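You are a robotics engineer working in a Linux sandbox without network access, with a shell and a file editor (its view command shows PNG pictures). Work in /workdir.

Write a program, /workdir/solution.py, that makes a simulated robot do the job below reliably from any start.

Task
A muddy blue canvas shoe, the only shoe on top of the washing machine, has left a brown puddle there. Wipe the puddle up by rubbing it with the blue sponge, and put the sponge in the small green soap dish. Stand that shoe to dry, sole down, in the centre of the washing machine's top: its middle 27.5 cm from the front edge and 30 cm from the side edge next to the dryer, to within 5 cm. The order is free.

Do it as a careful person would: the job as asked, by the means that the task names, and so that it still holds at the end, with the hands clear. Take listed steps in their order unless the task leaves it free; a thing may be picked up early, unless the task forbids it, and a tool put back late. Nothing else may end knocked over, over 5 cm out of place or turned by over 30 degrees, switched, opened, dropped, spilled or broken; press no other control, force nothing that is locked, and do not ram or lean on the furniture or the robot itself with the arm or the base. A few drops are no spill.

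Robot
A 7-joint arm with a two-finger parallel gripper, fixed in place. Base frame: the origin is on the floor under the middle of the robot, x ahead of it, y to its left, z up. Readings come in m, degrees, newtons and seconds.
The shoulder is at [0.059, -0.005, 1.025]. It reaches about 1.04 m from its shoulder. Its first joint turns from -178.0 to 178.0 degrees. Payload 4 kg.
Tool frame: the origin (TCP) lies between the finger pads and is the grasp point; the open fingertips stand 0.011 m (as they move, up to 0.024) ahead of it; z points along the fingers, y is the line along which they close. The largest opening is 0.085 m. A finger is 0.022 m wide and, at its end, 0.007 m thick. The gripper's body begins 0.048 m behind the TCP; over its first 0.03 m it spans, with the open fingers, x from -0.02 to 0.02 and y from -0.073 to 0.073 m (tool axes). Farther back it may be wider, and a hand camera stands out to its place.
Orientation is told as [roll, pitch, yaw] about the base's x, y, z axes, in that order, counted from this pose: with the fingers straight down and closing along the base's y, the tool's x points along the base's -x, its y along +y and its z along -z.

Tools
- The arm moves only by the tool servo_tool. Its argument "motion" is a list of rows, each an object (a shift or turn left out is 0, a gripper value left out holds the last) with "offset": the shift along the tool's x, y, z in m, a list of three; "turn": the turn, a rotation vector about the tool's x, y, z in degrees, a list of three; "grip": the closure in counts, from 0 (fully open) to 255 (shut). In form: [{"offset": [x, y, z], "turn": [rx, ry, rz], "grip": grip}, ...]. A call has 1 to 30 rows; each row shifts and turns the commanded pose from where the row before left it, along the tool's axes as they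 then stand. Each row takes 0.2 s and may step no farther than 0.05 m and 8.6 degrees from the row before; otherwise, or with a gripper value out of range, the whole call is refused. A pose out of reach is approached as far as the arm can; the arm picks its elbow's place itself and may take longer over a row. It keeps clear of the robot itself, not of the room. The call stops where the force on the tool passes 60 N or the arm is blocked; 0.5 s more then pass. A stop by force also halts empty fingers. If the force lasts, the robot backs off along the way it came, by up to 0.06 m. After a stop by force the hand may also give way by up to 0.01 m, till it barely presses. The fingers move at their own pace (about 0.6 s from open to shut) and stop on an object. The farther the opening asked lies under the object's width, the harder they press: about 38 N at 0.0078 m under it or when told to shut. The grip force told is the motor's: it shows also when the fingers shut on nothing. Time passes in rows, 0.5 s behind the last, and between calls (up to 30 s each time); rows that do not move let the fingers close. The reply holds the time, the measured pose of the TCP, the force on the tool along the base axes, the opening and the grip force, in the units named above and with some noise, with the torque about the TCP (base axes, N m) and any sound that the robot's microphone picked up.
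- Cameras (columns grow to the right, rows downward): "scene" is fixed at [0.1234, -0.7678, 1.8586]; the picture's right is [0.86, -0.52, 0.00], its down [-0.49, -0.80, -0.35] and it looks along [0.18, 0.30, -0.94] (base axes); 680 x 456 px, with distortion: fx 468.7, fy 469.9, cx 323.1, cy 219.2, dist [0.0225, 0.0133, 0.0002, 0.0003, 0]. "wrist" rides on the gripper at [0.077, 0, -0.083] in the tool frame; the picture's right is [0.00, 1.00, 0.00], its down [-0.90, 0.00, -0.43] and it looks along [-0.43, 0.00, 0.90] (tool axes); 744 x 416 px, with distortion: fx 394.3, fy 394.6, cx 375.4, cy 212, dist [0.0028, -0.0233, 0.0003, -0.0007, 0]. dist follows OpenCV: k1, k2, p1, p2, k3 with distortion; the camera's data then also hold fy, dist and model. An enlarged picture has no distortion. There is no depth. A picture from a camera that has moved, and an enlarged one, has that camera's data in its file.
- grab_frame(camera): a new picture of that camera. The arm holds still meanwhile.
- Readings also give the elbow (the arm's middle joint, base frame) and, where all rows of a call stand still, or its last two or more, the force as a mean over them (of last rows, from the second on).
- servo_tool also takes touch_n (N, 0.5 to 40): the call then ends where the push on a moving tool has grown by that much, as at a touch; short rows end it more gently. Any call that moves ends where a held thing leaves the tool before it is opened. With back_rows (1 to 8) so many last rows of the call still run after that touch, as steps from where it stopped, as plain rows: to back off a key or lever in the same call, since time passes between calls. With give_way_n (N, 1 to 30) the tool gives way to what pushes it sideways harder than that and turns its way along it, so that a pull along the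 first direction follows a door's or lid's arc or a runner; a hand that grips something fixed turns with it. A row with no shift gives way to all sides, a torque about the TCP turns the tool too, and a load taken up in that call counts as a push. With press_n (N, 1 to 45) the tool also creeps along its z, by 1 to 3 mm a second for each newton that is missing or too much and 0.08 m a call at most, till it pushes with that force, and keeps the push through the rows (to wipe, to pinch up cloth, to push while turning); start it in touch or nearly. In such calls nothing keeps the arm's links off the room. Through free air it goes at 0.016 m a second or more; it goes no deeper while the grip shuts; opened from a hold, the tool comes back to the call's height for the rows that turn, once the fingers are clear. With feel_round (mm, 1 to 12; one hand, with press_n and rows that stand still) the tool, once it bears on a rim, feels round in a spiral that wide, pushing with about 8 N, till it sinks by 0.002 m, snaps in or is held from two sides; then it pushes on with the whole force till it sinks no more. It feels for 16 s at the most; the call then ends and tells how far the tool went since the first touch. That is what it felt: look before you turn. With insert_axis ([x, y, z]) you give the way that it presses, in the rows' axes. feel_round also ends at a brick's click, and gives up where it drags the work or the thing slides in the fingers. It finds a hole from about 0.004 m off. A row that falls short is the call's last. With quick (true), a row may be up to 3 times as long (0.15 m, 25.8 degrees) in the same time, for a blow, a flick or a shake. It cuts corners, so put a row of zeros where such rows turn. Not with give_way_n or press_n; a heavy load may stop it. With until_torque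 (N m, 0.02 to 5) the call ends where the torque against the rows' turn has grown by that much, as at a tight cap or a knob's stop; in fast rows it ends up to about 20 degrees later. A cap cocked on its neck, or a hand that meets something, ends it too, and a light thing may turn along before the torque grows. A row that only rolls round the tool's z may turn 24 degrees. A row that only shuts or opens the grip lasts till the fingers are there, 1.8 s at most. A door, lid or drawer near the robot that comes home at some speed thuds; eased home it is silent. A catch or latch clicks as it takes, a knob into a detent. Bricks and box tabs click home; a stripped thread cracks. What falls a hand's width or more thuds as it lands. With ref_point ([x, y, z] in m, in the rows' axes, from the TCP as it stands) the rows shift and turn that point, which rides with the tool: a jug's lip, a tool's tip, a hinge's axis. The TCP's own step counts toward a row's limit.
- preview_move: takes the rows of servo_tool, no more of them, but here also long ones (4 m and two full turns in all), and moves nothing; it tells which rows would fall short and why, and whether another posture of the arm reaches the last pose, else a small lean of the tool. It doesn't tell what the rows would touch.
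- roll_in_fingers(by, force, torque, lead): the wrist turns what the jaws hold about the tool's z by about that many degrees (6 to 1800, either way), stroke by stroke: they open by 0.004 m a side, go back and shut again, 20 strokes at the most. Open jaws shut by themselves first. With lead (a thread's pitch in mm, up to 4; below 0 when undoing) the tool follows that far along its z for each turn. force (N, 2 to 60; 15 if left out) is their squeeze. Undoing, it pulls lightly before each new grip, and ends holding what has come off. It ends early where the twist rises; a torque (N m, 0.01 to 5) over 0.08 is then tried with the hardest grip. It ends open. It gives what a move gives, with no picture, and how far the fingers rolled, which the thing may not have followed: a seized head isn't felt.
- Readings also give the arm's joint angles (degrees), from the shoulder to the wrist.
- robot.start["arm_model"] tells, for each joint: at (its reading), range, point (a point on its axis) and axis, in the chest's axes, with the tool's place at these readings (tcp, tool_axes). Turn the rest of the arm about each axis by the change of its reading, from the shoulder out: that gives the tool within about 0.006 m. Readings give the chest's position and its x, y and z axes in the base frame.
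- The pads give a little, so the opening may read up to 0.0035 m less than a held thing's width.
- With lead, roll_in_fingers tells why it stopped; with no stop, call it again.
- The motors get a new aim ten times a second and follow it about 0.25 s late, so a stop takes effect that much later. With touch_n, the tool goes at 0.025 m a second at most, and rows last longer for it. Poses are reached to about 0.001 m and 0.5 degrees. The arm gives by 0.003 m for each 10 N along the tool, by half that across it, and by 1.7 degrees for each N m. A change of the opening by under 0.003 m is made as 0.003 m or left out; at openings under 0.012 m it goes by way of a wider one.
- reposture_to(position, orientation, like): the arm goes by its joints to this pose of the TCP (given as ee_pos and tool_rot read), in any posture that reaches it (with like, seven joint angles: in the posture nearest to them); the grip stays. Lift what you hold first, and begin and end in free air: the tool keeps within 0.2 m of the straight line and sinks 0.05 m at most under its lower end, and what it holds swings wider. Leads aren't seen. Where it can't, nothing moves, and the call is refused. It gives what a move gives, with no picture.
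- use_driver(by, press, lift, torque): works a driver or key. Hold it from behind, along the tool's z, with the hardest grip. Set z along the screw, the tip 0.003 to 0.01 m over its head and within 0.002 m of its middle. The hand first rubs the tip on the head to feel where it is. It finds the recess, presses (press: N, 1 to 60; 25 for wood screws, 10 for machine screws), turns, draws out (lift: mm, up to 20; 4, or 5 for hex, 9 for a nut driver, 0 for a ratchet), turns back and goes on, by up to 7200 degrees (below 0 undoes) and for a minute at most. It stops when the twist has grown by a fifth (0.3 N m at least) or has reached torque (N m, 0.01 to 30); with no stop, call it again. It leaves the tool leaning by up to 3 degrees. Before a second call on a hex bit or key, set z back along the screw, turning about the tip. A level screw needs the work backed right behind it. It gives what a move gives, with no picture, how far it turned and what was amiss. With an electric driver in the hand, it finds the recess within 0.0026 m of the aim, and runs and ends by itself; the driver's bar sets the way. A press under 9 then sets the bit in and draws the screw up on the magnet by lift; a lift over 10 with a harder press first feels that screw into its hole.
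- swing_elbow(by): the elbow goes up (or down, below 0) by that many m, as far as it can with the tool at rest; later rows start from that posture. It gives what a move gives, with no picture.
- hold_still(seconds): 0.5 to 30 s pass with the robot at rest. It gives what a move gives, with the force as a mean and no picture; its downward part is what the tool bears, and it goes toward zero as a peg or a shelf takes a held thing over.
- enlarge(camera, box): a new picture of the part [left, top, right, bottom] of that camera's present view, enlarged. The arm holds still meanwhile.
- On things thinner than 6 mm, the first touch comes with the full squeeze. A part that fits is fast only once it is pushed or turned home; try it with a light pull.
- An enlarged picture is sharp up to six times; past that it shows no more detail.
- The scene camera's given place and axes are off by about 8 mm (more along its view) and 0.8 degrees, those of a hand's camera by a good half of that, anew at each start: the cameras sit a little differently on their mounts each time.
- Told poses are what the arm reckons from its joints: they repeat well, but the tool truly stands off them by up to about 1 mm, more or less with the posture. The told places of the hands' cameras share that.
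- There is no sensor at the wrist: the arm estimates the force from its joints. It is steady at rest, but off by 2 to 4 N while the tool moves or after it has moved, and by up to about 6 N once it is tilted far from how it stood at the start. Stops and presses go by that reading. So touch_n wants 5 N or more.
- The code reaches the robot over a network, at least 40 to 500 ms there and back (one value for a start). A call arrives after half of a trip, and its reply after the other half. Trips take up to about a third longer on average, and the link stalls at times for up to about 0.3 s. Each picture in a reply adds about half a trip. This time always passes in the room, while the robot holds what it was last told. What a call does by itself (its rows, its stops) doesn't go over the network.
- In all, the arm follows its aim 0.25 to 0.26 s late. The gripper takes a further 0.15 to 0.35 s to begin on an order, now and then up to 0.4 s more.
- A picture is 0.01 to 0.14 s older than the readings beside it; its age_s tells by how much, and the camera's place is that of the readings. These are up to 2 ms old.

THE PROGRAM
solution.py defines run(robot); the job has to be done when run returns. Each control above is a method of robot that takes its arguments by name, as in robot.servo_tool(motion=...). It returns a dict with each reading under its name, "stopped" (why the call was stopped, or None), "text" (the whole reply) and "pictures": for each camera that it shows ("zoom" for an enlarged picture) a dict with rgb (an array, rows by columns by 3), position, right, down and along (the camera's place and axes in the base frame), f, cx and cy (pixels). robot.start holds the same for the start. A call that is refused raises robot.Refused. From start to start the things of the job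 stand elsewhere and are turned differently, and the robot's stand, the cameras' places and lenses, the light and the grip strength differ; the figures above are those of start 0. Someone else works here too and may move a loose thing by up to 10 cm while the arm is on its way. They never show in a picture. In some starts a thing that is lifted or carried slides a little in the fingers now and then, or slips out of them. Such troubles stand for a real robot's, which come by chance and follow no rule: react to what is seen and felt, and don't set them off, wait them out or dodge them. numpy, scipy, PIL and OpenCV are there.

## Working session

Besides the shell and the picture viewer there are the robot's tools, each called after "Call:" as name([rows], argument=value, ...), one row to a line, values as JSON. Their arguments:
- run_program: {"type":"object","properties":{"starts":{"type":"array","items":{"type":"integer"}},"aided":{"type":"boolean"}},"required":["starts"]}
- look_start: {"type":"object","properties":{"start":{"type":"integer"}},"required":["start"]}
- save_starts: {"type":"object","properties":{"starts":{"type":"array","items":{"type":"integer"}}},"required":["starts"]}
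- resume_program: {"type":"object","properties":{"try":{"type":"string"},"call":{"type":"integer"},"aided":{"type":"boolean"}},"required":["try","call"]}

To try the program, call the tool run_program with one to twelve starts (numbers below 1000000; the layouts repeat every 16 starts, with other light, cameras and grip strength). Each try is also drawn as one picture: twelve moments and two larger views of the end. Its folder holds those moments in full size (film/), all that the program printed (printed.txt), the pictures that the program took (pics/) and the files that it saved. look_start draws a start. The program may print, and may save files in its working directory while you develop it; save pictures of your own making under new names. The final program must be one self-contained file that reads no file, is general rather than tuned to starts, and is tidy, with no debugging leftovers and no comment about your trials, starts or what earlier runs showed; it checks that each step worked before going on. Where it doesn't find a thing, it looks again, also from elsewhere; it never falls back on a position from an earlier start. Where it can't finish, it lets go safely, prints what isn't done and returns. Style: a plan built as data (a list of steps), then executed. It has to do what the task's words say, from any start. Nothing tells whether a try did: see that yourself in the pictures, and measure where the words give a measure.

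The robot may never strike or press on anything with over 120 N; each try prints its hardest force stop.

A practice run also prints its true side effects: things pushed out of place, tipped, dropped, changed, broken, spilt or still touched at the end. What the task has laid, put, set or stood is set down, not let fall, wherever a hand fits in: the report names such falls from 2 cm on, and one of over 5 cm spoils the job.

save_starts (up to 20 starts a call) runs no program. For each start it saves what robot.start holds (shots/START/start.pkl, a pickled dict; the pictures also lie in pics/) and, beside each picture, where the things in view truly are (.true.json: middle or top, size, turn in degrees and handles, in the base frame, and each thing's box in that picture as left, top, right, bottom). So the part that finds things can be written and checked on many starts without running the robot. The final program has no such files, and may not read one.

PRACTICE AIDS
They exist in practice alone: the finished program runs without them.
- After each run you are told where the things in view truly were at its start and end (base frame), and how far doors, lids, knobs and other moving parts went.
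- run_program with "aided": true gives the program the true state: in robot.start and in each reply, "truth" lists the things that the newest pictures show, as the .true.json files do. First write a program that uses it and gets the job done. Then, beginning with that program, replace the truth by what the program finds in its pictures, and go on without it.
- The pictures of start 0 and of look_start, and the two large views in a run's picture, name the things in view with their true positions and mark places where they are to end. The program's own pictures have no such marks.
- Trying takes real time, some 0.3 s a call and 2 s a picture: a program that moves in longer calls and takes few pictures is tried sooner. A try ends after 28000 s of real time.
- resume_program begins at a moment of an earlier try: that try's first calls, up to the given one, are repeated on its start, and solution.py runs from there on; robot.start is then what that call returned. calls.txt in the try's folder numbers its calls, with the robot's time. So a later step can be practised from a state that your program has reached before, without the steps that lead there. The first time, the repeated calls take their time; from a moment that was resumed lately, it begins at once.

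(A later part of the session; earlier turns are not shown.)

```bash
        return self.stain is not None and len(self.stain) == 0

    def sponge_in_dish(self):
        sponge, dish = self.poses[SPONGE], self.poses[DISH]
        if self.holds(SPONGE) or sponge is None or dish is None:
            return False
        along, across, _ = unplaced(np.r_[sponge[:2], 0], dish)
        return abs(along) < 0.014 and abs(across) < 0.012 and abs(wrap(sponge[2] - dish[2], 180)) < 15

    def shoe_in_centre(self):
        shoe = self.poses[SHOE]
        return (shoe is not None and not self.holds(SHOE)
                and np.linalg.norm(shoe[:2] - SHOE_GOAL) < SHOE_TOLERANCE - 0.006)
E
cat >> src/a_head.py <<'E'


def nearest(tree, points, limit):
    """The distance, up to limit, between these points and those of the tree."""
    return min(tree.query(points, distance_upper_bound=limit)[0].min(initial=limit), limit)
E
cat > src/g_plan.py <<'E'


def run(robot):
    job = Job(robot)
    job.find_washer()
    job.find_things()
    job.take_sponge()
    for _ in range(3):
        job.wipe()
        print("left", len(job.stain), "of", len(job.puddle))
        if job.is_wiped():
            break
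    job.stow_sponge()
    print("in dish", job.sponge_in_dish())
    job.centre_shoe()
    job.review()
    print(job.sponge_in_dish(), job.shoe_in_centre())
E
cat > devtail.py <<'E'


import pickle as _pk, time as _tm, traceback as _tb
np.set_printoptions(precision=4,suppress=True,linewidth=200)
_LOG=open('log.txt','w'); _truth={}; _J=[]
def _p(*a): print(*a,file=_LOG,flush=True)
_call=Arm.call
def _c(self,tool,**k):
    r=_call(self,tool,**k); self.n=getattr(self,'n',0)+1
    for t in r.get('truth',[]): _truth[t['name']]=t
    if tool=='servo_tool':
        _p(self.n,'  move',len(k['motion']),k['motion'][0].get('grip',''),'t',r['time_s'],self.hand.round(3),'F',r['contact_force'],'w',r['gripper_width'],r['finger_force'],'q',np.round(r['joint angles']).astype(int).tolist(),r['stopped'] or '',[l for l in r['text'].split('\n') if 'sound' in l or 'heard' in l or 'thud' in l] or '')
    elif tool=='grab_frame': _p(self.n,'  pic',k['camera'])
    return r
Arm.call=_c
_N={'sponge':'blue sponge','dish':'soap dish','shoe':'canvas shoe'}
def _true(job,shape):
    t=_truth.get(_N[shape.name])
    if t is None: return None
    p=job.arm.from_base(t['centre'])
    if 'corners' in t:
        co=np.array(t['corners']); d=co[0]-co[1]+co[3]-co[2]; yaw=np.degrees(np.arctan2(d[1],d[0]))
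    else: yaw=t['yaw']
    return np.r_[p[:2],yaw-job.arm.washer[2],p[2]]
_look=Job.look
def _l(self,camera='wrist'):
    v=_look(self,camera); s=''
    for sh,p in self.poses.items():
        if self.holds(sh): continue
        t=_true(self,sh)
        s+=f' {sh.name} '+('None' if p is None else str(p.round(3)))
        if p is not None and t is not None: e=p-t[:3]; s+=' e(%.0f,%.0f,%.0f)'%(e[0]*1e3,e[1]*1e3,wrap(e[2],sh.period))
    _p('     look',s); return v
Job.look=_l
_ms=Job.measure_sponge
def _m(self):
    r=_ms(self); t=_true(self,SPONGE); s=''
    if t is not None and r: p,z=self.load.pose_at(self.arm.hand); e=p-t[:3]; s=' e(%.1f,%.1f,%.0f) z %.1f'%(e[0]*1e3,e[1]*1e3,wrap(e[2],180),(z+.015-t[3])*1e3)
    _p('     held',r,self.load.base,round(self.load.yaw,1),getattr(self,'measured',''),s); return r
Job.measure_sponge=_m
_ro=Evidence.rules_out
def _r(self,pose):
    r=_ro(self,pose); o,s=self.compare(pose)
    if s>.15: _p('       cmp',self.shape.name,round(o,2),round(s,2),'OUT' if r else '')
    return r
Evidence.rules_out=_r
_mud=muddy; _k=[0]
def muddy(view):
    m=_mud(view); _k[0]+=1; im=view.rgb[:,:,::-1].copy(); im2=im.copy(); im2[m&view.usable]=(255,0,255); im2[~view.usable]//=2
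    cv2.imwrite(f'mud{_k[0]}.png',np.hstack([im,im2])); return m
for _n in('find_washer','find_things','take_sponge','wipe','inspect_puddle','stow_sponge','centre_shoe','move_shoe_aside','review','let_go','reach_for'):
    def _w(f,n=_n):
        def g(self,*a,**k):
            _p('==',n); t=_tm.process_time()
            try: return f(self,*a,**k)
            except Trouble as e: _p('== TROUBLE',n,e); raise
            finally:
                if n=='inspect_puddle': _p('   stain',len(self.stain),'of',len(self.puddle))
                if n=='find_washer': _p('   washer',self.arm.washer,'scene',self.scene_washer,'shift',self.arm.camera_shift)
                _p('   cpu',n,round(_tm.process_time()-t,1))
        return g
    setattr(Job,_n,_w(getattr(Job,_n)))
E
cat > build.sh <<'E'
#!/bin/bash
cd /workdir; if [ "$1" = dev ]; then cat src/*.py devtail.py $2 > solution.py; else cat src/*.py > solution.py; fi; python3 -c "import ast;ast.parse(open('/workdir/solution.py').read())"; wc -l solution.py
E
chmod +x build.sh; ./build.sh dev
cat > t4.py <<'E'
import time,glob
from dev import *
for f in sorted(glob.glob('src/*.py')): exec(open(f).read())
def truew(T): w=T['washer top']; return np.array([*w['top'][:2],w['yaw']])
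E_=[]
for s in sorted(int(os.path.basename(p)) for p in glob.glob('shots/*')):
    d,T=load(s); p=d['pictures']['scene']; w=find_washer(p)
    if w is None: print(s,'none',find_washer.q); continue
    e=w-truew(T); e[2]=wrap(e[2]); E_.append(np.r_[e,find_washer.q])
    if abs(e[:2]).max()>.03 or abs(e[2])>2 or find_washer.q<1.4: print(s,e,find_washer.q)
    v=View(p,w); v.hide([SHELF_BOARD]); v.classify(v.on_top())
    for sh,n in((SPONGE,'blue sponge'),(DISH,'soap dish'),(SHOE,'canvas shoe')):
        q=Evidence(v,sh).best_pose()
        if q is None: print(s,n,'not found'); continue
        e=q-tpose(T,n); e[2]=wrap(e[2],sh.period)
        if abs(e[:2]).max()>.009 or abs(e[2])>4: print(s,n,e)
E_=np.array(E_); print(E_.std(0),abs(E_).max(0),E_[:,3].min())
E
python3 t4.py
```

```text
1176 solution.py
10 canvas shoe [-0.0103 -0.0005  0.0202]
28 soap dish not found
40 soap dish [-0.0046  0.0091 -0.0219]
44 soap dish [-0.0037  0.0112 -0.2196]
49 [-0.0322  0.0027 -1.3435] 1.634636
50 soap dish not found
53 canvas shoe [-0.0104 -0.0029  0.7248]
68 soap dish [-0.0038  0.0092 -0.9441]
76 soap dish not found
[0.0102 0.0114 0.5449 0.1956] [0.0322 0.0285 1.4459 2.4811] 1.529700517654419
```

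Call:
run_program(starts=[0], aided=true)

```text
start 0: the program crashed; ended at 129 s after 80 calls; force stops 0; side effects: none; picture: runs/011_start0/film.png
truly, at the start (base frame, m): blue sponge middle [0.262, -0.714, 0.865]; soap dish middle [0.526, -0.597, 0.86], turned 108.0 degrees; canvas shoe middle [0.128, -0.735, 0.897], turned 135.0 degrees; washer top top [0.35, -0.661, 0.85], turned -135.0 degrees; laundry door middle [0.426, 0.052, 1.051], slid to 0.89 (shut 0.0, open 0.895); washer soap drawer middle [0.341, -0.39, 0.77], slid to 0.0 (shut 0.0, open 0.2)
truly, at the end (base frame, m): blue sponge middle [0.526, -0.595, 0.869]; soap dish middle [0.526, -0.597, 0.86], turned 108.0 degrees; canvas shoe middle [0.348, -0.661, 0.897], turned 137.0 degrees; washer soap drawer middle [0.341, -0.39, 0.77], slid to 0.0 (shut 0.0, open 0.2); washer program dial middle [0.149, -0.453, 0.776], turned to -0.0 degrees (shut 0.0, open 315.0); stain remover middle [0.491, -0.698, 1.385], turned -134.0 degrees; wool wash middle [0.562, -0.644, 1.395], turned -134.0 degrees; stain remover middle [0.436, -0.756, 1.385], turned -135.0 degrees; wool wash middle [0.62, -0.573, 1.395], turned -135.0 degrees
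truly, parts that move: laundry door slides from 0 (shut) to 895 (open) mm: 890 at the start, 890 to 890 on the way, 890 at the end; washer soap drawer slides from 0 (shut) to 200 (open) mm: 0 at the start, 0 to 0 on the way, 0 at the end; washer program dial turns from 0 (shut) to 315 (open) degrees: -0 at the start, -0 to -0 on the way, -0 at the end; dryer water tank slides from 0 (shut) to 200 (open) mm: 0 at the start, 0 to 0 on the way, 0 at the end
left 0 of 1214
in dish True
Traceback (most recent call last):
  File "solution.py", line 1113, in run
    job.review()
    ~~~~~~~~~~^^
  File "solution.py", line 1169, in g
    try: return f(self,*a,**k)
                ~^^^^^^^^^^^^^
  File "solution.py", line 1075, in review
    self.require(SPONGE, DISH, SHOE)
    ~~~~~~~~~~~~^^^^^^^^^^^^^^^^^^^^
  File "solution.py", line 667, in require
    raise Trouble("not found: " + ", ".join(missing()))
<run_path>.Trouble: not found: dish
```

```bash
cd /workdir; wc -l src/*.py; cut -c1-190 runs/011_start0/log.txt | sed 's/ q \[/ q[/' | grep -v ' pic ' | head -150
```

```text
  120 src/a_head.py
   79 src/b_shapes.py
  187 src/c_view.py
   80 src/d_find.py
  122 src/e_arm.py
  509 src/f_job.py
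   17 src/g_plan.py
 1114 total
== find_washer
2   move 1 0 t 1.6 [ -0.374  -0.304   0.295 -44.763  -0.1     0.1  ] F [0.1, -0.3, 0.0] w 0.0853 0.0 q[-7, 11, 28, 77, -5, 93, -145]  
3   move 16  t 5.4 [-0.187 -0.227  0.268 22.878 23.8    0.091] F [0.2, -0.1, -1.5] w 0.0853 0.1 q[-22, 13, 24, 84, 17, 75, -70]  
4   move 16  t 9.4 [ 0.    -0.149  0.241 89.814 48.    -0.201] F [1.7, 2.2, -2.9] w 0.0853 0.0 q[-99, 17, -16, 98, -46, 34, 72]  
7   move 6  t 12.6 [ 0.    -0.2    0.25  90.064 25.     0.272] F [2.4, 0.6, -2.1] w 0.0853 0.0 q[-86, 18, -4, 80, -16, 62, 42]  
   washer [   0.3441   -0.6636 -135.7374] scene [   0.3503   -0.67   -135.2374] shift [ 0.0014 -0.0006 -0.0019]
   cpu find_washer 1.0
== find_things
10   move 1  t 14.9 [-0.001 -0.2    0.25  90.253 24.8   -0.182] F [1.2, 0.3, -2.1] w 0.0853 0.0 q[-86, 17, -4, 82, -15, 62, 42]  
     look  sponge [ 0.097 -0.026 89.661] e(3,-5,-1) dish [-0.173  0.08  62.197] e(4,1,-2) shoe [  0.207  -0.108 269.795] e(2,-8,-1)
     look  sponge [ 0.095 -0.022 90.661] e(1,-1,-0) dish [-0.173  0.08  62.197] e(4,1,-2) shoe [  0.206  -0.102 269.795] e(1,-2,-1)
   cpu find_things 0.3
== take_sponge
== reach_for
13   move 9  t 18.1 [ 0.096 -0.054  0.134 90.572 20.1    0.094] F [1.2, 0.8, -2.5] w 0.0853 0.2 q[-81, 48, 0, 48, -12, 68, 38]  
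14   move 1 33 t 19.3 [ 0.095 -0.054  0.134 90.572 20.1    0.094] F [1.3, 1.0, -2.5] w 0.0741 0.0 q[-81, 48, 0, 48, -12, 68, 38]  
       cmp shoe 0.91 0.51 
     look  sponge [ 0.095 -0.02  89.661] e(1,1,-1) dish [-0.173  0.08  62.197] e(4,1,-2) shoe [  0.206  -0.102 269.795] e(1,-2,-1)
16   move 9  t 22.5 [ 0.095 -0.04   0.084 90.072 20.1    0.094] F [1.5, 1.2, -2.2] w 0.0741 0.1 q[-80, 51, 0, 50, -12, 62, 38]  
       cmp sponge 0.96 1.05 
18   move 9  t 25.6 [ 0.095 -0.025  0.033 89.572 20.     0.094] F [1.8, -0.2, -2.0] w 0.0741 0.0 q[-79, 55, 0, 51, -13, 57, 38]  
       cmp sponge 0.97 0.86 
   cpu reach_for 0.4
20   move 1 126 t 27.0 [ 0.095 -0.024  0.037 89.569 20.    -0.188] F [0.7, 1.5, 0.9] w 0.0449 6.4 q[-79, 55, 0, 51, -13, 58, 38]  
21   move 3  t 28.2 [ 0.095 -0.024  0.054 89.47  19.8   -0.188] F [1.8, 0.3, -2.7] w 0.0445 4.0 q[-79, 55, 0, 49, -12, 60, 37]  
     held True [-0.0091  0.0003  0.0464] 0.3 (array([ 0.0008,  0.003 ,  0.25  , -0.0057]), np.float64(0.9556715132478849))  e(0.5,4.1,-0) z -5.4
   cpu take_sponge 0.5
== wipe
23   move 10  t 31.2 [ 0.101 -0.16   0.06  89.539 19.8    0.282] F [1.0, 0.1, -1.7] w 0.0445 4.1 q[-89, 40, -3, 78, -15, 48, 49]  
     held True [-0.0087  0.      0.0461] 0.3 (array([0.    , 0.0003, 0.    , 0.0005]), np.float64(0.9567685368202321))  e(-0.2,3.2,-1) z -6.2
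25   move 6  t 33.2 [ 0.102 -0.159  0.039 89.539 19.8    0.282] F [0.2, 1.1, -1.5] w 0.0445 5.0 q[-89, 41, -4, 80, -15, 45, 50]  
26   move 27  t 39.3 [ 0.079 -0.159  0.039 89.536 19.8   -0.282] F [0.6, -0.8, -1.3] w 0.0445 5.4 q[-87, 39, -3, 84, -15, 42, 49]  
27   move 27  t 45.3 [ 0.055 -0.159  0.038 89.67  19.8   -0.188] F [0.4, 1.1, 0.4] w 0.0449 5.5 q[-86, 38, -4, 87, -14, 40, 46]  
28   move 27  t 51.3 [ 0.078 -0.158  0.038 89.703 19.8   -0.094] F [1.9, 1.7, -0.6] w 0.0445 5.8 q[-88, 40, -4, 84, -14, 42, 48]  
29   move 27  t 57.3 [ 0.102 -0.159  0.038 89.703 19.8   -0.094] F [0.3, 1.9, -1.2] w 0.0449 5.6 q[-90, 41, -4, 80, -14, 44, 50]  
30   move 5  t 58.9 [ 0.102 -0.16   0.068 89.703 19.9   -0.094] F [1.0, 1.2, -2.5] w 0.0445 4.5 q[-89, 39, -4, 78, -14, 48, 49]  
     held True [-0.0085  0.0004  0.0448] 0.3 (array([ 0.0003, -0.0003,  0.    ,  0.0013]), np.float64(0.9578073925069147))  e(1.0,3.2,-0) z -4.5
== inspect_puddle
32   move 11  t 62.0 [-0.055 -0.233  0.15  90.139 19.9    0.282] F [2.0, -0.2, -1.8] w 0.0445 4.3 q[-81, 16, -4, 101, -13, 47, 38]  
     look  dish [-0.173  0.08  62.197] e(4,1,-2) shoe [  0.206  -0.102 269.795] e(1,-2,-1)
   stain 0 of 1214
   cpu inspect_puddle 0.2
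   cpu wipe 0.5
== stow_sponge
34   move 19  t 66.8 [-0.057  0.04   0.1   90.103 19.8   -0.094] F [0.6, 0.0, -3.2] w 0.0445 4.1 q[-65, 52, -1, 46, -6, 63, 20]  
     held True [-0.0088 -0.0001  0.0457] 0.3 (array([-0.0005,  0.    ,  0.    , -0.001 ]), np.float64(0.9564906911502168))  e(-0.4,3.2,-1) z -5.4
     look  dish [-0.177  0.081 62.413] e(0,2,-1) shoe [  0.206  -0.102 269.795] e(1,-2,-1)
37   move 13  t 70.5 [-0.179  0.076  0.08  61.903 20.    -0.094] F [1.2, 0.9, -2.1] w 0.0445 4.3 q[-44, 55, 13, 43, -3, 64, -23]  
     held True [-0.0091 -0.0002  0.0462] -0.7 (array([-0.0003,  0.    , -1.    , -0.0005]), np.float64(0.9565770718794543))  e(0.9,2.9,88) z -5.9
     look  dish [-0.177  0.081 62.413] e(0,2,-1) shoe [  0.206  -0.102 269.795] e(1,-2,-1)
40   move 1  t 71.9 [-0.18   0.074  0.074 62.937 20.     0.   ] F [0.8, 1.1, -1.7] w 0.0445 4.4 q[-44, 55, 13, 45, -3, 62, -22]  
41   move 7  t 73.9 [-0.18   0.075  0.05  62.937 20.     0.   ] F [1.5, 0.0, -2.7] w 0.0445 3.9 q[-44, 56, 13, 47, -3, 59, -22]  
42   move 1 51 t 75.1 [-0.18   0.075  0.05  62.937 20.     0.   ] F [1.7, 0.0, -2.5] w 0.0683 0.0 q[-44, 56, 13, 47, -3, 59, -22]  
43   move 10  t 77.7 [-0.192  0.051  0.15  62.937 20.     0.   ] F [0.1, -0.2, -1.9] w 0.0683 0.1 q[-43, 49, 13, 44, -3, 70, -22]  
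     look  sponge [-0.177  0.078 62.938] e(1,0,89) dish [  -0.178    0.08  -117.521] e(-1,1,-1) shoe [  0.206  -0.102 269.795] e(1,-2,-1)
   cpu stow_sponge 0.8
== centre_shoe
== reach_for
45   move 17  t 82.2 [ 0.206 -0.13   0.167 90.037 20.     0.   ] F [1.2, -1.0, -1.2] w 0.0683 0.0 q[-93, 51, -2, 36, -13, 79, 48]  
46   move 1 0 t 83.7 [ 0.206 -0.13   0.166 90.037 19.9    0.   ] F [1.0, -0.6, -1.9] w 0.0853 0.0 q[-93, 51, -2, 36, -13, 79, 47]  
     look  sponge [-0.177  0.078 62.938] e(1,0,89) dish [  -0.178    0.08  -117.521] e(-1,1,-1) shoe [  0.206  -0.1   269.795] e(1,-0,-1)
48   move 10  t 87.1 [ 0.205 -0.108  0.11  90.037 19.9    0.   ] F [-0.7, -1.2, -2.4] w 0.0853 0.1 q[-92, 54, -2, 40, -13, 72, 48]  
       cmp shoe 0.04 1.5 OUT
50   move 5  t 88.9 [ 0.207 -0.129  0.168 89.537 19.9    0.   ] F [1.1, 0.7, -1.8] w 0.0853 0.0 q[-93, 51, -2, 36, -13, 79, 47]  
51   move 9  t 91.4 [-0.001 -0.2    0.249 90.037 25.2    0.   ] F [0.9, 0.0, -2.0] w 0.0853 0.0 q[-86, 16, -5, 83, -15, 61, 42]  
     look  sponge [-0.177  0.078 62.938] e(1,0,89) dish [  -0.178    0.08  -117.521] e(-1,1,-1) shoe [  0.139  -0.054 272.746] e(2,-2,-2)
53   move 8  t 93.9 [ 0.141 -0.083  0.167 92.772 20.1    0.094] F [1.6, 0.4, -1.9] w 0.0853 0.1 q[-87, 49, -3, 40, -11, 76, 43]  
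54   move 1 0 t 94.7 [ 0.141 -0.084  0.166 92.772 20.1    0.094] F [0.6, 1.5, -2.1] w 0.0853 0.1 q[-87, 49, -3, 40, -11, 76, 43]  
     look  sponge [-0.177  0.078 62.938] e(1,0,89) dish [  -0.178    0.08  -117.521] e(-1,1,-1) shoe [  0.138  -0.053 273.742] e(1,-1,-1)
56   move 11  t 98.2 [ 0.138 -0.061  0.111 93.706 20.     0.188] F [0.5, -0.3, -2.3] w 0.0853 0.0 q[-86, 53, -4, 42, -11, 71, 44]  
       cmp shoe 0.92 0.82 
58   move 11  t 101.6 [ 0.137 -0.04   0.054 93.769 20.    -0.188] F [1.6, -0.2, -2.5] w 0.0853 0.3 q[-84, 58, -3, 43, -11, 64, 44]  
       cmp shoe 0.89 0.58 
   cpu reach_for 0.7
60   move 1 255 t 104.0 [ 0.137 -0.04   0.059 93.827 20.202 -0.845] F [0.8, 0.5, 0.2] w 0.0388 29.7 q[-84, 57, -3, 43, -11, 64, 44] stopped in row 1: the held thing left the tool; the comma
61   move 6  t 105.8 [ 0.136 -0.04   0.078 93.8   20.1   -0.376] F [2.4, 0.5, -4.6] w 0.0357 31.2 q[-84, 57, -3, 40, -11, 68, 44]  
62   move 14  t 109.2 [-0.     0.012  0.074 93.8   20.1   -0.376] F [1.6, 0.1, -6.0] w 0.0357 30.5 q[-71, 52, -1, 51, -10, 60, 32]  
63   move 7  t 111.4 [-0.001  0.012  0.061 93.772 20.     0.094] F [1.5, 0.6, -4.6] w 0.0357 30.9 q[-71, 53, -1, 52, -10, 58, 32] stopped in row 7: the force on the tool changed by as much 
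64   move 1 0 t 112.8 [-0.001  0.012  0.061 93.837 20.     0.   ] F [1.7, 0.4, -2.1] w 0.0853 0.0 q[-71, 52, -1, 52, -10, 58, 32]  
65   move 12  t 115.8 [ 0.002 -0.029  0.174 93.808 20.001  0.47 ] F [1.2, -0.5, -2.2] w 0.0853 0.1 q[-73, 43, -1, 49, -10, 70, 32]  
       cmp dish 0.47 0.86 OUT
     look  sponge [-0.176  0.079 65.938] e(2,1,-88) dish None shoe [ -0.004  -0.    271.399] e(1,-1,-1)
   cpu centre_shoe 1.0
== review
67   move 7  t 118.1 [-0.001 -0.15   0.24  89.541 47.801 -0.269] F [0.7, 2.1, -2.1] w 0.0853 0.1 q[-103, 16, -21, 100, -44, 33, 70]  
     look  sponge [-0.18   0.082 64.668] e(-2,4,-89) dish None shoe [ -0.004   0.001 272.001] e(1,-0,-1)
69   move 6  t 120.3 [ 0.001 -0.199  0.25  90.437 25.3    0.   ] F [1.4, -0.4, -2.4] w 0.0853 0.0 q[-90, 17, -9, 82, -14, 61, 41]  
       cmp shoe 0.92 0.53 
     look  sponge [-0.18   0.082 64.668] e(-2,4,-89) dish None shoe [ -0.004   0.001 272.001] e(1,-0,-1)
     look  sponge [-0.175  0.077 66.272] e(3,-1,-88) dish None shoe [  0.001  -0.007 270.653] e(5,-8,-2)
72   move 6  t 122.9 [ 0.    -0.15   0.239 89.711 47.8    0.067] F [1.7, 1.7, -2.6] w 0.0853 0.0 q[-103, 16, -20, 100, -44, 34, 70]  
     look  sponge [-0.179  0.081 64.022] e(-1,3,-90) dish None shoe [ -0.004   0.    271.316] e(0,-0,-1)
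     look  sponge [-0.173  0.078 61.899] e(5,0,88) dish None shoe [  0.001  -0.006 270.823] e(5,-6,-2)
75   move 6  t 125.3 [ 0.13  -0.17   0.23  90.195 35.     0.082] F [2.1, 0.4, -2.3] w 0.0853 0.1 q[-102, 29, -10, 72, -25, 57, 58]  
       cmp sponge 0.74 0.7 
     look  sponge [-0.173  0.078 61.899] e(5,0,88) dish None shoe [ -0.      0.006 269.374] e(4,5,-3)
     look  sponge [-0.173  0.078 62.149] e(5,0,88) dish None shoe [  0.003  -0.005 270.56 ] e(7,-6,-2)
78   move 10  t 128.6 [-0.13  -0.17   0.231 90.08  35.    -0.082] F [0.9, 0.5, -2.0] w 0.0853 0.1 q[-78, 8, -12, 102, -17, 38, 31]  
     look  sponge [-0.175  0.082 62.649] e(3,5,89) dish None shoe [ -0.003   0.001 270.56 ] e(2,-0,-2)
     look  sponge [ -0.173   0.078 241.819] e(5,0,88) dish None shoe [  0.001  -0.006 271.147] e(6,-7,-2)
== TROUBLE review not found: dish
   cpu review 1.5
```

View /workdir/runs/011_start0/film.png

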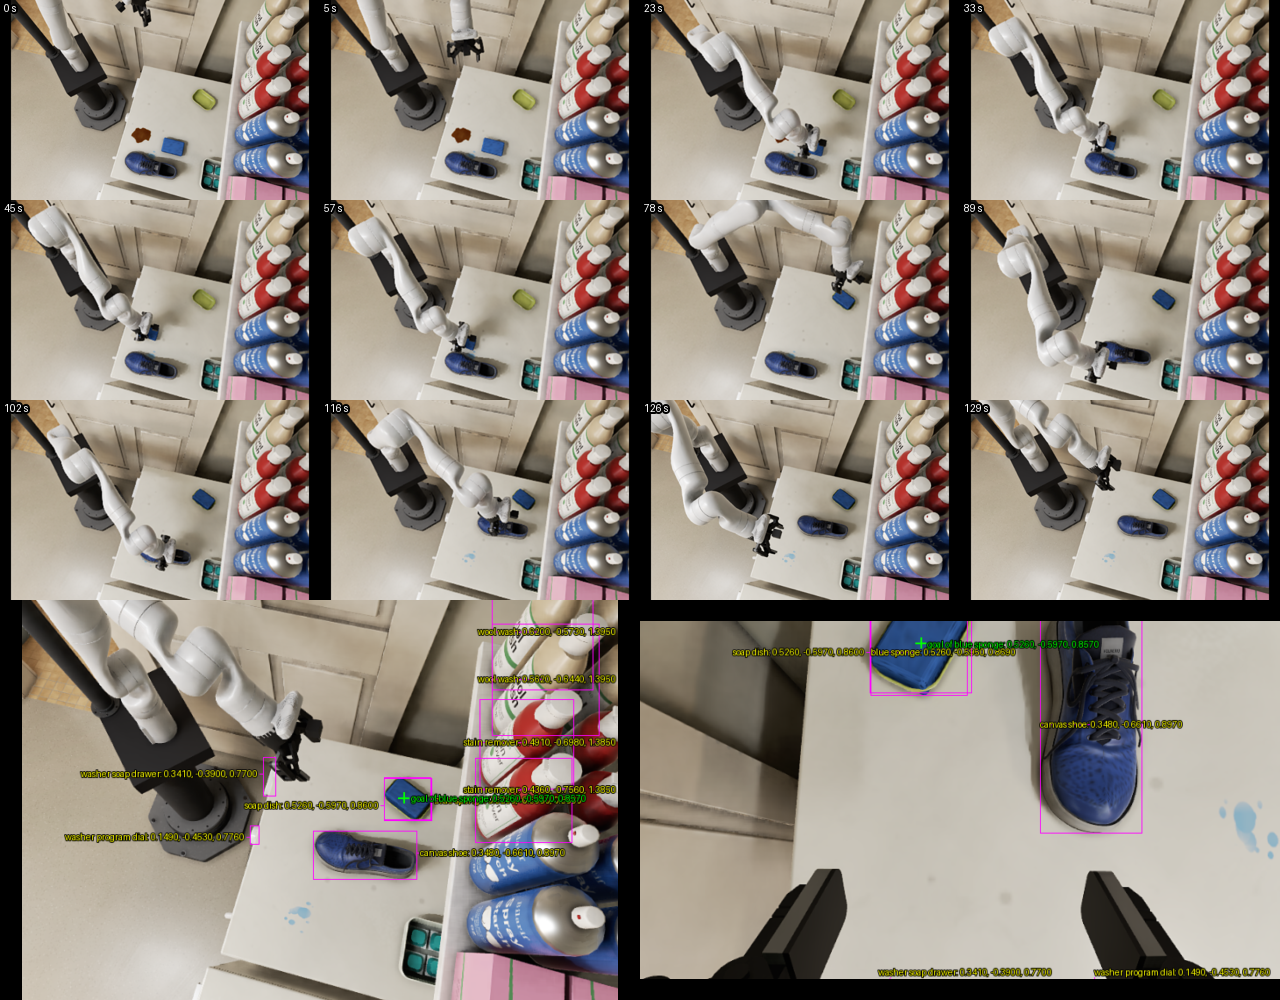

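```bash
cd /workdir && cat build.sh && cat src/a_head.py src/b_shapes.py src/c_view.py
```

```text
#!/bin/bash
cd /workdir; if [ "$1" = dev ]; then cat src/*.py devtail.py $2 > solution.py; else cat src/*.py > solution.py; fi; python3 -c "import ast;ast.parse(open('/workdir/solution.py').read())"; wc -l solution.py
"""Wipe the puddle off the washer, put the sponge in its dish and stand the shoe in the centre.

The work is done in the washer's frame: the origin is the centre of its top, x runs along the
front edge toward the dryer, y toward the back wall and z up.  Lengths are in m, angles in
degrees.  A thing's pose is (x, y, yaw).  The hand's pose is (x, y, z, heading, tilt, lean): the
tool's x points along the heading, the fingers tilt toward it, and the hand leans sideways.
"""
from dataclasses import dataclass
from functools import lru_cache
from itertools import product
from typing import Callable

import cv2
import numpy as np
from scipy.spatial import cKDTree
from scipy.spatial.transform import Rotation

# The furniture.
TOP_HEIGHT = 0.85
TOP_WIDTH, TOP_DEPTH = 0.60, 0.55
SHELF_FRONT, SHELF_UNDERSIDE = 0.075, 0.41

# The job.
SHOE_GOAL = np.array([TOP_WIDTH / 2 - 0.30, 0.275 - TOP_DEPTH / 2])
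SHOE_TOLERANCE = 0.05

FINGERS_DOWN = np.diag([1.0, -1.0, -1.0])
FULL_OPENING = 0.085


class Trouble(Exception):
    """A step did not work out; it may be tried again."""


# ------------------------------------------------------------------------------------ geometry

def about_z(angle):
    c, s = np.cos(np.radians(angle)), np.sin(np.radians(angle))
    return np.array([[c, -s, 0.0], [s, c, 0.0], [0.0, 0.0, 1.0]])


def wrap(angle, period=360.0):
    return (angle + period / 2) % period - period / 2


def placed(points, pose):
    """Points of a thing that stands at pose."""
    return points @ about_z(pose[2]).T + [pose[0], pose[1], 0.0]


def unplaced(points, pose):
    """Points as seen from a thing that stands at pose."""
    return (points - np.array([pose[0], pose[1], 0.0])) @ about_z(pose[2])


def hand_axes(hand):
    """The tool's axes, as columns, at a hand pose."""
    slant = Rotation.from_euler("XY", [hand[5], hand[4]], degrees=True).as_matrix()
    return about_z(hand[3]) @ FINGERS_DOWN @ slant


def in_room(points, hand):
    """Points that ride with the tool, given in its axes."""
    return points @ hand_axes(hand).T + hand[:3]


def in_hand(points, hand):
    return (points - hand[:3]) @ hand_axes(hand)


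def raised(hand, by):
    return hand + [0, 0, by, 0, 0, 0]


def drawn_back(hand, by):
    return np.r_[hand[:3] - by * hand_axes(hand)[:, 2], hand[3:]]


def climb(merit, start, steps, halvings):
    """Compass search for the nearest maximum of merit."""
    best, steps = np.array(start, float), np.array(steps, float)
    top = merit(best)
    for _ in range(halvings):
        for _ in range(30):
            before = top
            for move in np.vstack([np.diag(steps), -np.diag(steps)]):
                value = merit(best + move)
                if value > top:
                    best, top = best + move, value
            if top == before:
                break
        steps /= 2
    return best, top


def rounded_ring(length, width, radius, z):
    """The outline of a level rectangle with round corners."""
    points = []
    for quarter, (sx, sy) in enumerate([(1, 1), (-1, 1), (-1, -1), (1, -1)]):
        for angle in np.radians(90 * quarter + np.linspace(0, 90, 5)):
            points.append([sx * (length / 2 - radius) + radius * np.cos(angle),
                           sy * (width / 2 - radius) + radius * np.sin(angle), z])
    return np.array(points)


def skin(rings, spacing=0.005):
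    """Points spread over the surface between successive rings."""
    points = []
    for first, second in zip(rings, rings[1:]):
        layers = int(np.linalg.norm(second - first, axis=1).max() / spacing) + 2
        for ring in np.linspace(first, second, layers):
            for a, b in zip(ring, np.roll(ring, 1, axis=0)):
                points.append(np.linspace(a, b, int(np.linalg.norm(b - a) / spacing) + 2))
    points = np.vstack(points)
    return points[np.unique(np.round(points / spacing), axis=0, return_index=True)[1]]


def nearest(tree, points, limit):
    """The distance, up to limit, between these points and those of the tree."""
    return min(tree.query(points, distance_upper_bound=limit)[0].min(initial=limit), limit)


# -------------------------------------------------------------------------------------- shapes

class Shape:
    """A thing's form: convex pieces for its coloured part and a cloud of points for all of it."""

    def __init__(self, name, rings, period, hidden_by=(), whole=None):
        self.name, self.period, self.hidden_by = name, period, hidden_by
        self.pieces = [np.r_[a, b] for a, b in zip(rings, rings[1:])]
        self.cloud = skin(whole or rings)
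        self.height = self.cloud[:, 2].max()
        self.area = cv2.contourArea(cv2.convexHull(self.cloud[:, :2].astype(np.float32)))

    def at(self, pose, z=0.0):
        return [placed(piece, pose) + [0, 0, z] for piece in self.pieces]


def capped(rings):
    """The rings of an upright body, closed at the top."""
    return rings + [rings[-1] * [0, 0, 1] + np.r_[rings[-1][:, :2].mean(axis=0), 0]]


def shoe_rings(with_sole):
    """Cross-sections from heel to toe, from x, height and half widths at welt, flank and top."""
    sections = np.array([[-117, 78, 10, 11, 5], [-108, 81, 18, 18, 17], [-85, 71, 26, 30, 25],
                         [-40, 69, 25, 29, 25], [-20, 84, 25, 28, 23], [10, 74, 32, 31, 14],
                         [55, 48, 43, 37, 18], [95, 44, 37, 30, 15], [118, 39, 18, 14, 4]]) / 1000
    rings = []
    for x, height, welt, flank, top in sections:
        side = [(welt, 0.024), (flank, 0.011 + 0.55 * height), (top, height)]
        if with_sole:
            x, side = 1.06 * x, [(welt + 0.006, 0.0), (welt + 0.006, 0.024)] + side[1:]
        rings.append(np.array([(x, y, z) for y, z in side] + [(x, -y, z) for y, z in side[::-1]]))
    return rings


SPONGE_SIZE = np.array([0.095, 0.060, 0.030])
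SPONGE = Shape("sponge", capped([rounded_ring(*SPONGE_SIZE[:2], 0.004, z)
                                 for z in (0.001, SPONGE_SIZE[2])]), 180, ("shoe",))
DISH = Shape("dish", [rounded_ring(0.100, 0.065, 0.018, 0.0), rounded_ring(0.115, 0.080, 0.024, 0.02)],
             180, ("shoe", "sponge"))
SHOE = Shape("shoe", shoe_rings(False), 360, whole=shoe_rings(True))
SHOE_TOE = np.vstack(shoe_rings(False)[6:8])


def fingertip(opening):
    """How far ahead of the TCP the fingertips stand; they swing forward as they close."""
    return np.sqrt(0.0575 ** 2 - (opening / 2 - 0.0055) ** 2) - 0.033


def finger_rings(opening, grow=0.0):
    """Cross-sections of both fingers, from the tip back, in tool axes."""
    sections = [(0.0, 0.011, 0.0, 0.007), (0.012, 0.011, 0.0, 0.011), (0.036, 0.013, 0.0, 0.014),
                (0.046, 0.014, -0.004, 0.031), (0.075, 0.020, -0.020, 0.031)]
    rings = [rounded_ring(2 * (half + grow), outer - inner + 2 * grow, 0.0,
                          fingertip(opening) + grow - back)[::5] + [0, (opening + inner + outer) / 2, 0]
             for back, half, inner, outer in sections]
    return rings, [ring * [1, -1, 1] for ring in rings]


def finger_pieces(opening, grow):
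    return [np.r_[a, b] for rings in finger_rings(opening, grow) for a, b in zip(rings, rings[1:])]


def block(length, width, x, near, far):
    """Points on a part of the hand that lies between near and far behind the TCP."""
    rings = [rounded_ring(length, width, 0.01, -back) + [x, 0, 0] for back in (far, near)]
    return skin(capped(rings), 0.012)


HAND_BODY = np.vstack([block(0.04, 0.08, 0.0, 0.048, 0.078), block(0.09, 0.09, 0.0, 0.078, 0.36),
                       block(0.04, 0.04, 0.08, 0.075, 0.12), block(0.04, 0.04, -0.06, 0.08, 0.13),
                       block(0.06, 0.09, 0.06, 0.14, 0.19)])


@lru_cache(maxsize=None)
def hand_cloud(opening):
    return np.vstack([HAND_BODY] + [skin(rings) for rings in finger_rings(opening)])


# ------------------------------------------------------------------------------------ pictures

def filled(mask):
    """The mask without specks and holes."""
    mask = cv2.morphologyEx(mask.astype(np.uint8), cv2.MORPH_CLOSE, np.ones((3, 3), np.uint8))
    mask = cv2.morphologyEx(mask, cv2.MORPH_OPEN, np.ones((3, 3), np.uint8))
    outlines, _ = cv2.findContours(mask, cv2.RETR_EXTERNAL, cv2.CHAIN_APPROX_SIMPLE)
    return cv2.drawContours(mask, outlines, -1, 1, cv2.FILLED).astype(bool)


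class View:
    """One picture without distortion, its camera in the washer's frame, and its colour classes."""

    def __init__(self, picture, washer, shift=(0.0, 0.0, 0.0)):
        self.lens = np.array([[picture["f"], 0.0, picture["cx"]],
                              [0.0, picture.get("fy", picture["f"]), picture["cy"]],
                              [0.0, 0.0, 1.0]])
        self.rgb = np.ascontiguousarray(picture["rgb"])
        self.usable = np.ones(self.rgb.shape[:2], np.uint8)
        if "dist" in picture:
            dist = np.asarray(picture["dist"], float)
            self.rgb = cv2.undistort(self.rgb, self.lens, dist)
            self.usable = cv2.erode(cv2.undistort(self.usable, self.lens, dist), None)
        self.usable = self.usable.astype(bool)
        self.axes = np.array([picture[k] for k in ("right", "down", "along")]) @ about_z(washer[2])
        self.origin = unplaced(np.asarray(picture["position"]) - [0, 0, TOP_HEIGHT], washer) + shift
        pixels = np.indices(self.usable.shape)[::-1].reshape(2, -1).T
        self.floor_plan = self.ground(pixels)[:, :2].reshape(*self.usable.shape, 2)
        self.balanced, self.colours = None, {}

    def project(self, points):
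        rays = (np.atleast_2d(points) - self.origin) @ (self.lens @ self.axes).T
        return rays[:, :2] / np.maximum(rays[:, 2:], 0.01)

    def ground(self, pixels, z=0.0):
        """Where the rays through these pixels meet the level z."""
        pixels = np.atleast_2d(pixels)
        rays = np.c_[pixels, np.ones(len(pixels))] @ np.linalg.inv(self.lens).T @ self.axes
        return self.origin + rays * ((z - self.origin[2]) / np.minimum(rays[:, 2:], -1e-3))

    def silhouette(self, pieces, margin=0):
        """The pixels that these convex pieces cover, with a border of margin around the picture."""
        mask = np.zeros(np.add(self.usable.shape, 2 * margin), np.uint8)
        for piece in pieces:
            outline = np.round((self.project(piece) + margin) * 16).astype(np.int32)
            cv2.fillConvexPoly(mask, cv2.convexHull(outline), 1, shift=4)
        return mask

    def hide(self, pieces):
        self.usable &= self.silhouette(pieces) == 0

    def from_above(self, image, pose, size, step):
        """The image laid flat on the top: a square around pose, columns along its x, rows its y."""
        count = int(round(size / step)) + 1
        corner = placed(np.array([[-size / 2, -size / 2, 0.0]]), pose)[0]
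        plane = np.c_[about_z(pose[2])[:, :2] * step, corner - self.origin]
        return cv2.warpPerspective(image, self.lens @ self.axes @ plane, (count, count),
                                   flags=cv2.INTER_LINEAR | cv2.WARP_INVERSE_MAP)

    def classify(self, whites):
        """Sort the pixels by colour, with the lighter ones among whites taken as white."""
        smooth = cv2.GaussianBlur(self.rgb.astype(np.float32), (0, 0), 0.8) + 4
        sample = smooth[whites & self.usable]
        if len(sample) < 500:
            sample = smooth.reshape(-1, 3)
        level = sample.mean(axis=1)
        self.balanced = smooth / np.median(sample[level >= np.median(level)], axis=0)
        hue, saturation, value = cv2.split(cv2.cvtColor(self.balanced, cv2.COLOR_RGB2HSV))

        def tinted(low, high, least):
            return (hue >= low) & (hue < high) & (saturation > least) & self.usable

        self.colours = {
            "sponge": tinted(211, 222, 0.45),
            "canvas": tinted(222, 260, 0.25),
            "dish": tinted(50, 90, 0.28),
            "mud": tinted(5, 45, 0.45),
            "pods": tinted(165, 195, 0.45),
        }
        laces = tinted(222, 290, 0.07) & (value < 0.6)
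        self.colours["shoe"] = filled(self.colours["canvas"] | laces | (value < 0.16)) & self.usable
        return self

    def on_top(self, margin=0.0):
        """The pixels that look at the washer's top."""
        return (abs(self.floor_plan) < [TOP_WIDTH / 2 + margin, TOP_DEPTH / 2 + margin]).all(axis=2)


def edge_templates(step):
    """Weights for the top's side edges and front edge, with plain surface just inside them."""
    x, y = np.meshgrid(np.arange(-0.32, 0.3201, step), np.arange(-0.32, 0.3201, step))

    def edge(depth, extent):
        line = np.exp(-0.5 * (depth / step) ** 2) * extent
        plain = ((depth > 0.012) & (depth < 0.045)) * extent
        return (line / line.sum() - plain / plain.sum()).astype(np.float32)

    sides = 2 * edge(TOP_WIDTH / 2 - abs(x), (y > -TOP_DEPTH / 2) & (y < 0.1))
    front = edge(TOP_DEPTH / 2 + y, abs(x) < TOP_WIDTH / 2)
    inside = (abs(x) < TOP_WIDTH / 2) & (abs(y) < TOP_DEPTH / 2)
    return sides, front, inside.astype(np.float32) * step ** 2


def fit_top(view, centre, reach, yaws, step):
    """The best pose near centre for a top that faces the robot, and how well its edges fit."""
    sides, front, inside = edge_templates(step)
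    size = (len(sides) - 1 + 2 * round(reach / step)) * step
    shade = np.log(view.balanced)
    marks = np.dstack([view.colours[name] for name in ("mud", "dish", "canvas")] + [view.usable])
    best = (None, -np.inf, 0.0)
    for yaw in yaws:
        pose = (centre[0], centre[1], yaw)
        flat = cv2.GaussianBlur(view.from_above(shade, pose, size, step), (0, 0), 0.8)
        *things, seen = cv2.split(view.from_above(marks.astype(np.float32), pose, size, step))
        seen = cv2.erode(seen, None, iterations=2)
        across, along = (np.abs(cv2.Sobel(flat, -1, dx, 1 - dx, scale=0.125)).mean(axis=2)
                         for dx in (1, 0))
        edges = sum(cv2.matchTemplate(seen * np.tanh(np.maximum(a - 2 * b, 0) / 0.02), weights,
                                      cv2.TM_CCORR)
                    for a, b, weights in ((across, along, sides), (along, across, front)))
        score = edges + sum(np.minimum(cv2.matchTemplate(mask, inside, cv2.TM_CCORR) / 0.003, 1) / 2
                            for mask in things)
        y, x = (np.indices(score.shape) - len(score) // 2) * step
        base = unplaced(np.zeros(3), pose)
        score[base[1] - y > -abs(base[0] - x)] = -10
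        at = np.unravel_index(score.argmax(), score.shape)
        if score[at] > best[1]:
            best = (np.r_[placed(np.array([x[at], y[at], 0]), pose)[:2], yaw], score[at], edges[at])
    return best[0], best[2]


def find_washer(picture, shift=(0.0, 0.0, 0.0), near=None):
    """The washer's pose in the base frame, sought in all the picture or near a guess; or None."""
    view = View(picture, (0.0, 0.0, 0.0), shift)
    view.classify(view.usable)
    if near is None:
        middle = view.ground(np.array(view.usable.shape[::-1]) / 2)[0]
        facing = np.degrees(np.arctan2(middle[1], middle[0])) - 90
        near, _ = fit_top(view, middle, 0.4, facing + np.arange(-60, 61, 2), 0.006)
    pose, quality = fit_top(view, near, 0.045, near[2] + np.arange(-3, 3.1, 0.5), 0.003)
    find_washer.q = quality
    return pose if quality > 0.6 else None


def camera_shift(views):
    """How far the hand camera sits from its told place, in tool axes, by the open fingers' pads.

    views holds (view, hand pose, opening) for pictures with a light ground behind the fingers.
    """
    corner = np.radians([20, 45, 70])
    side = np.r_[np.c_[np.linspace(0.007, -0.007, 8), np.full(8, 0.011)],
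                 np.c_[-0.008 - 0.003 * np.sin(corner), 0.008 + 0.003 * np.cos(corner)],
                 np.c_[np.full(10, -0.011), np.linspace(0.007, -0.014, 10)]]
    outward = np.r_[np.tile([0, 1], (8, 1)), np.c_[-np.sin(corner), np.cos(corner)],
                    np.tile([-1, 0], (10, 1))]
    tip_y = np.linspace(0.001, 0.006, 8)

    def outline(opening, grow):
        face = np.insert(side + grow * outward, 1, 0.0, axis=1)
        tip = np.c_[np.full(8, 0.0096 + 0.5 * grow), tip_y, np.full(8, 0.0104 + grow)]
        finger = np.r_[face, tip] + [0, opening / 2, 0]
        return np.r_[finger, finger * [1, -1, 1]]

    def contrast(blur, grow):
        tests = []
        for view, hand, opening in views:
            light = np.clip((view.balanced.max(axis=2) - 0.4) / 0.3, 0, 1)
            tests.append((view, hand_axes(hand), cv2.GaussianBlur(light, (0, 0), blur),
                          in_room(np.r_[outline(opening, grow), outline(opening, -grow)], hand)))

        def merit(shift):
            total = 0.0
            for view, axes, light, points in tests:
                pixels = view.project(points - axes @ shift).astype(np.float32)
                values = cv2.remap(light, pixels[None], None, cv2.INTER_LINEAR).reshape(2, -1)
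                total += (values[0] - values[1]).mean() / len(tests)
            return total
        return merit

    rough = contrast(3.0, 0.0025)
    shift = max(map(np.array, product(np.arange(-0.012, 0.0121, 0.003), repeat=3)), key=rough)
    shift, _ = climb(rough, shift, [0.0015] * 3, 2)
    shift, quality = climb(contrast(1.0, 0.001), shift, [0.0008] * 3, 4)
    camera_shift.q = quality
    return shift if quality > 0.5 else None
```

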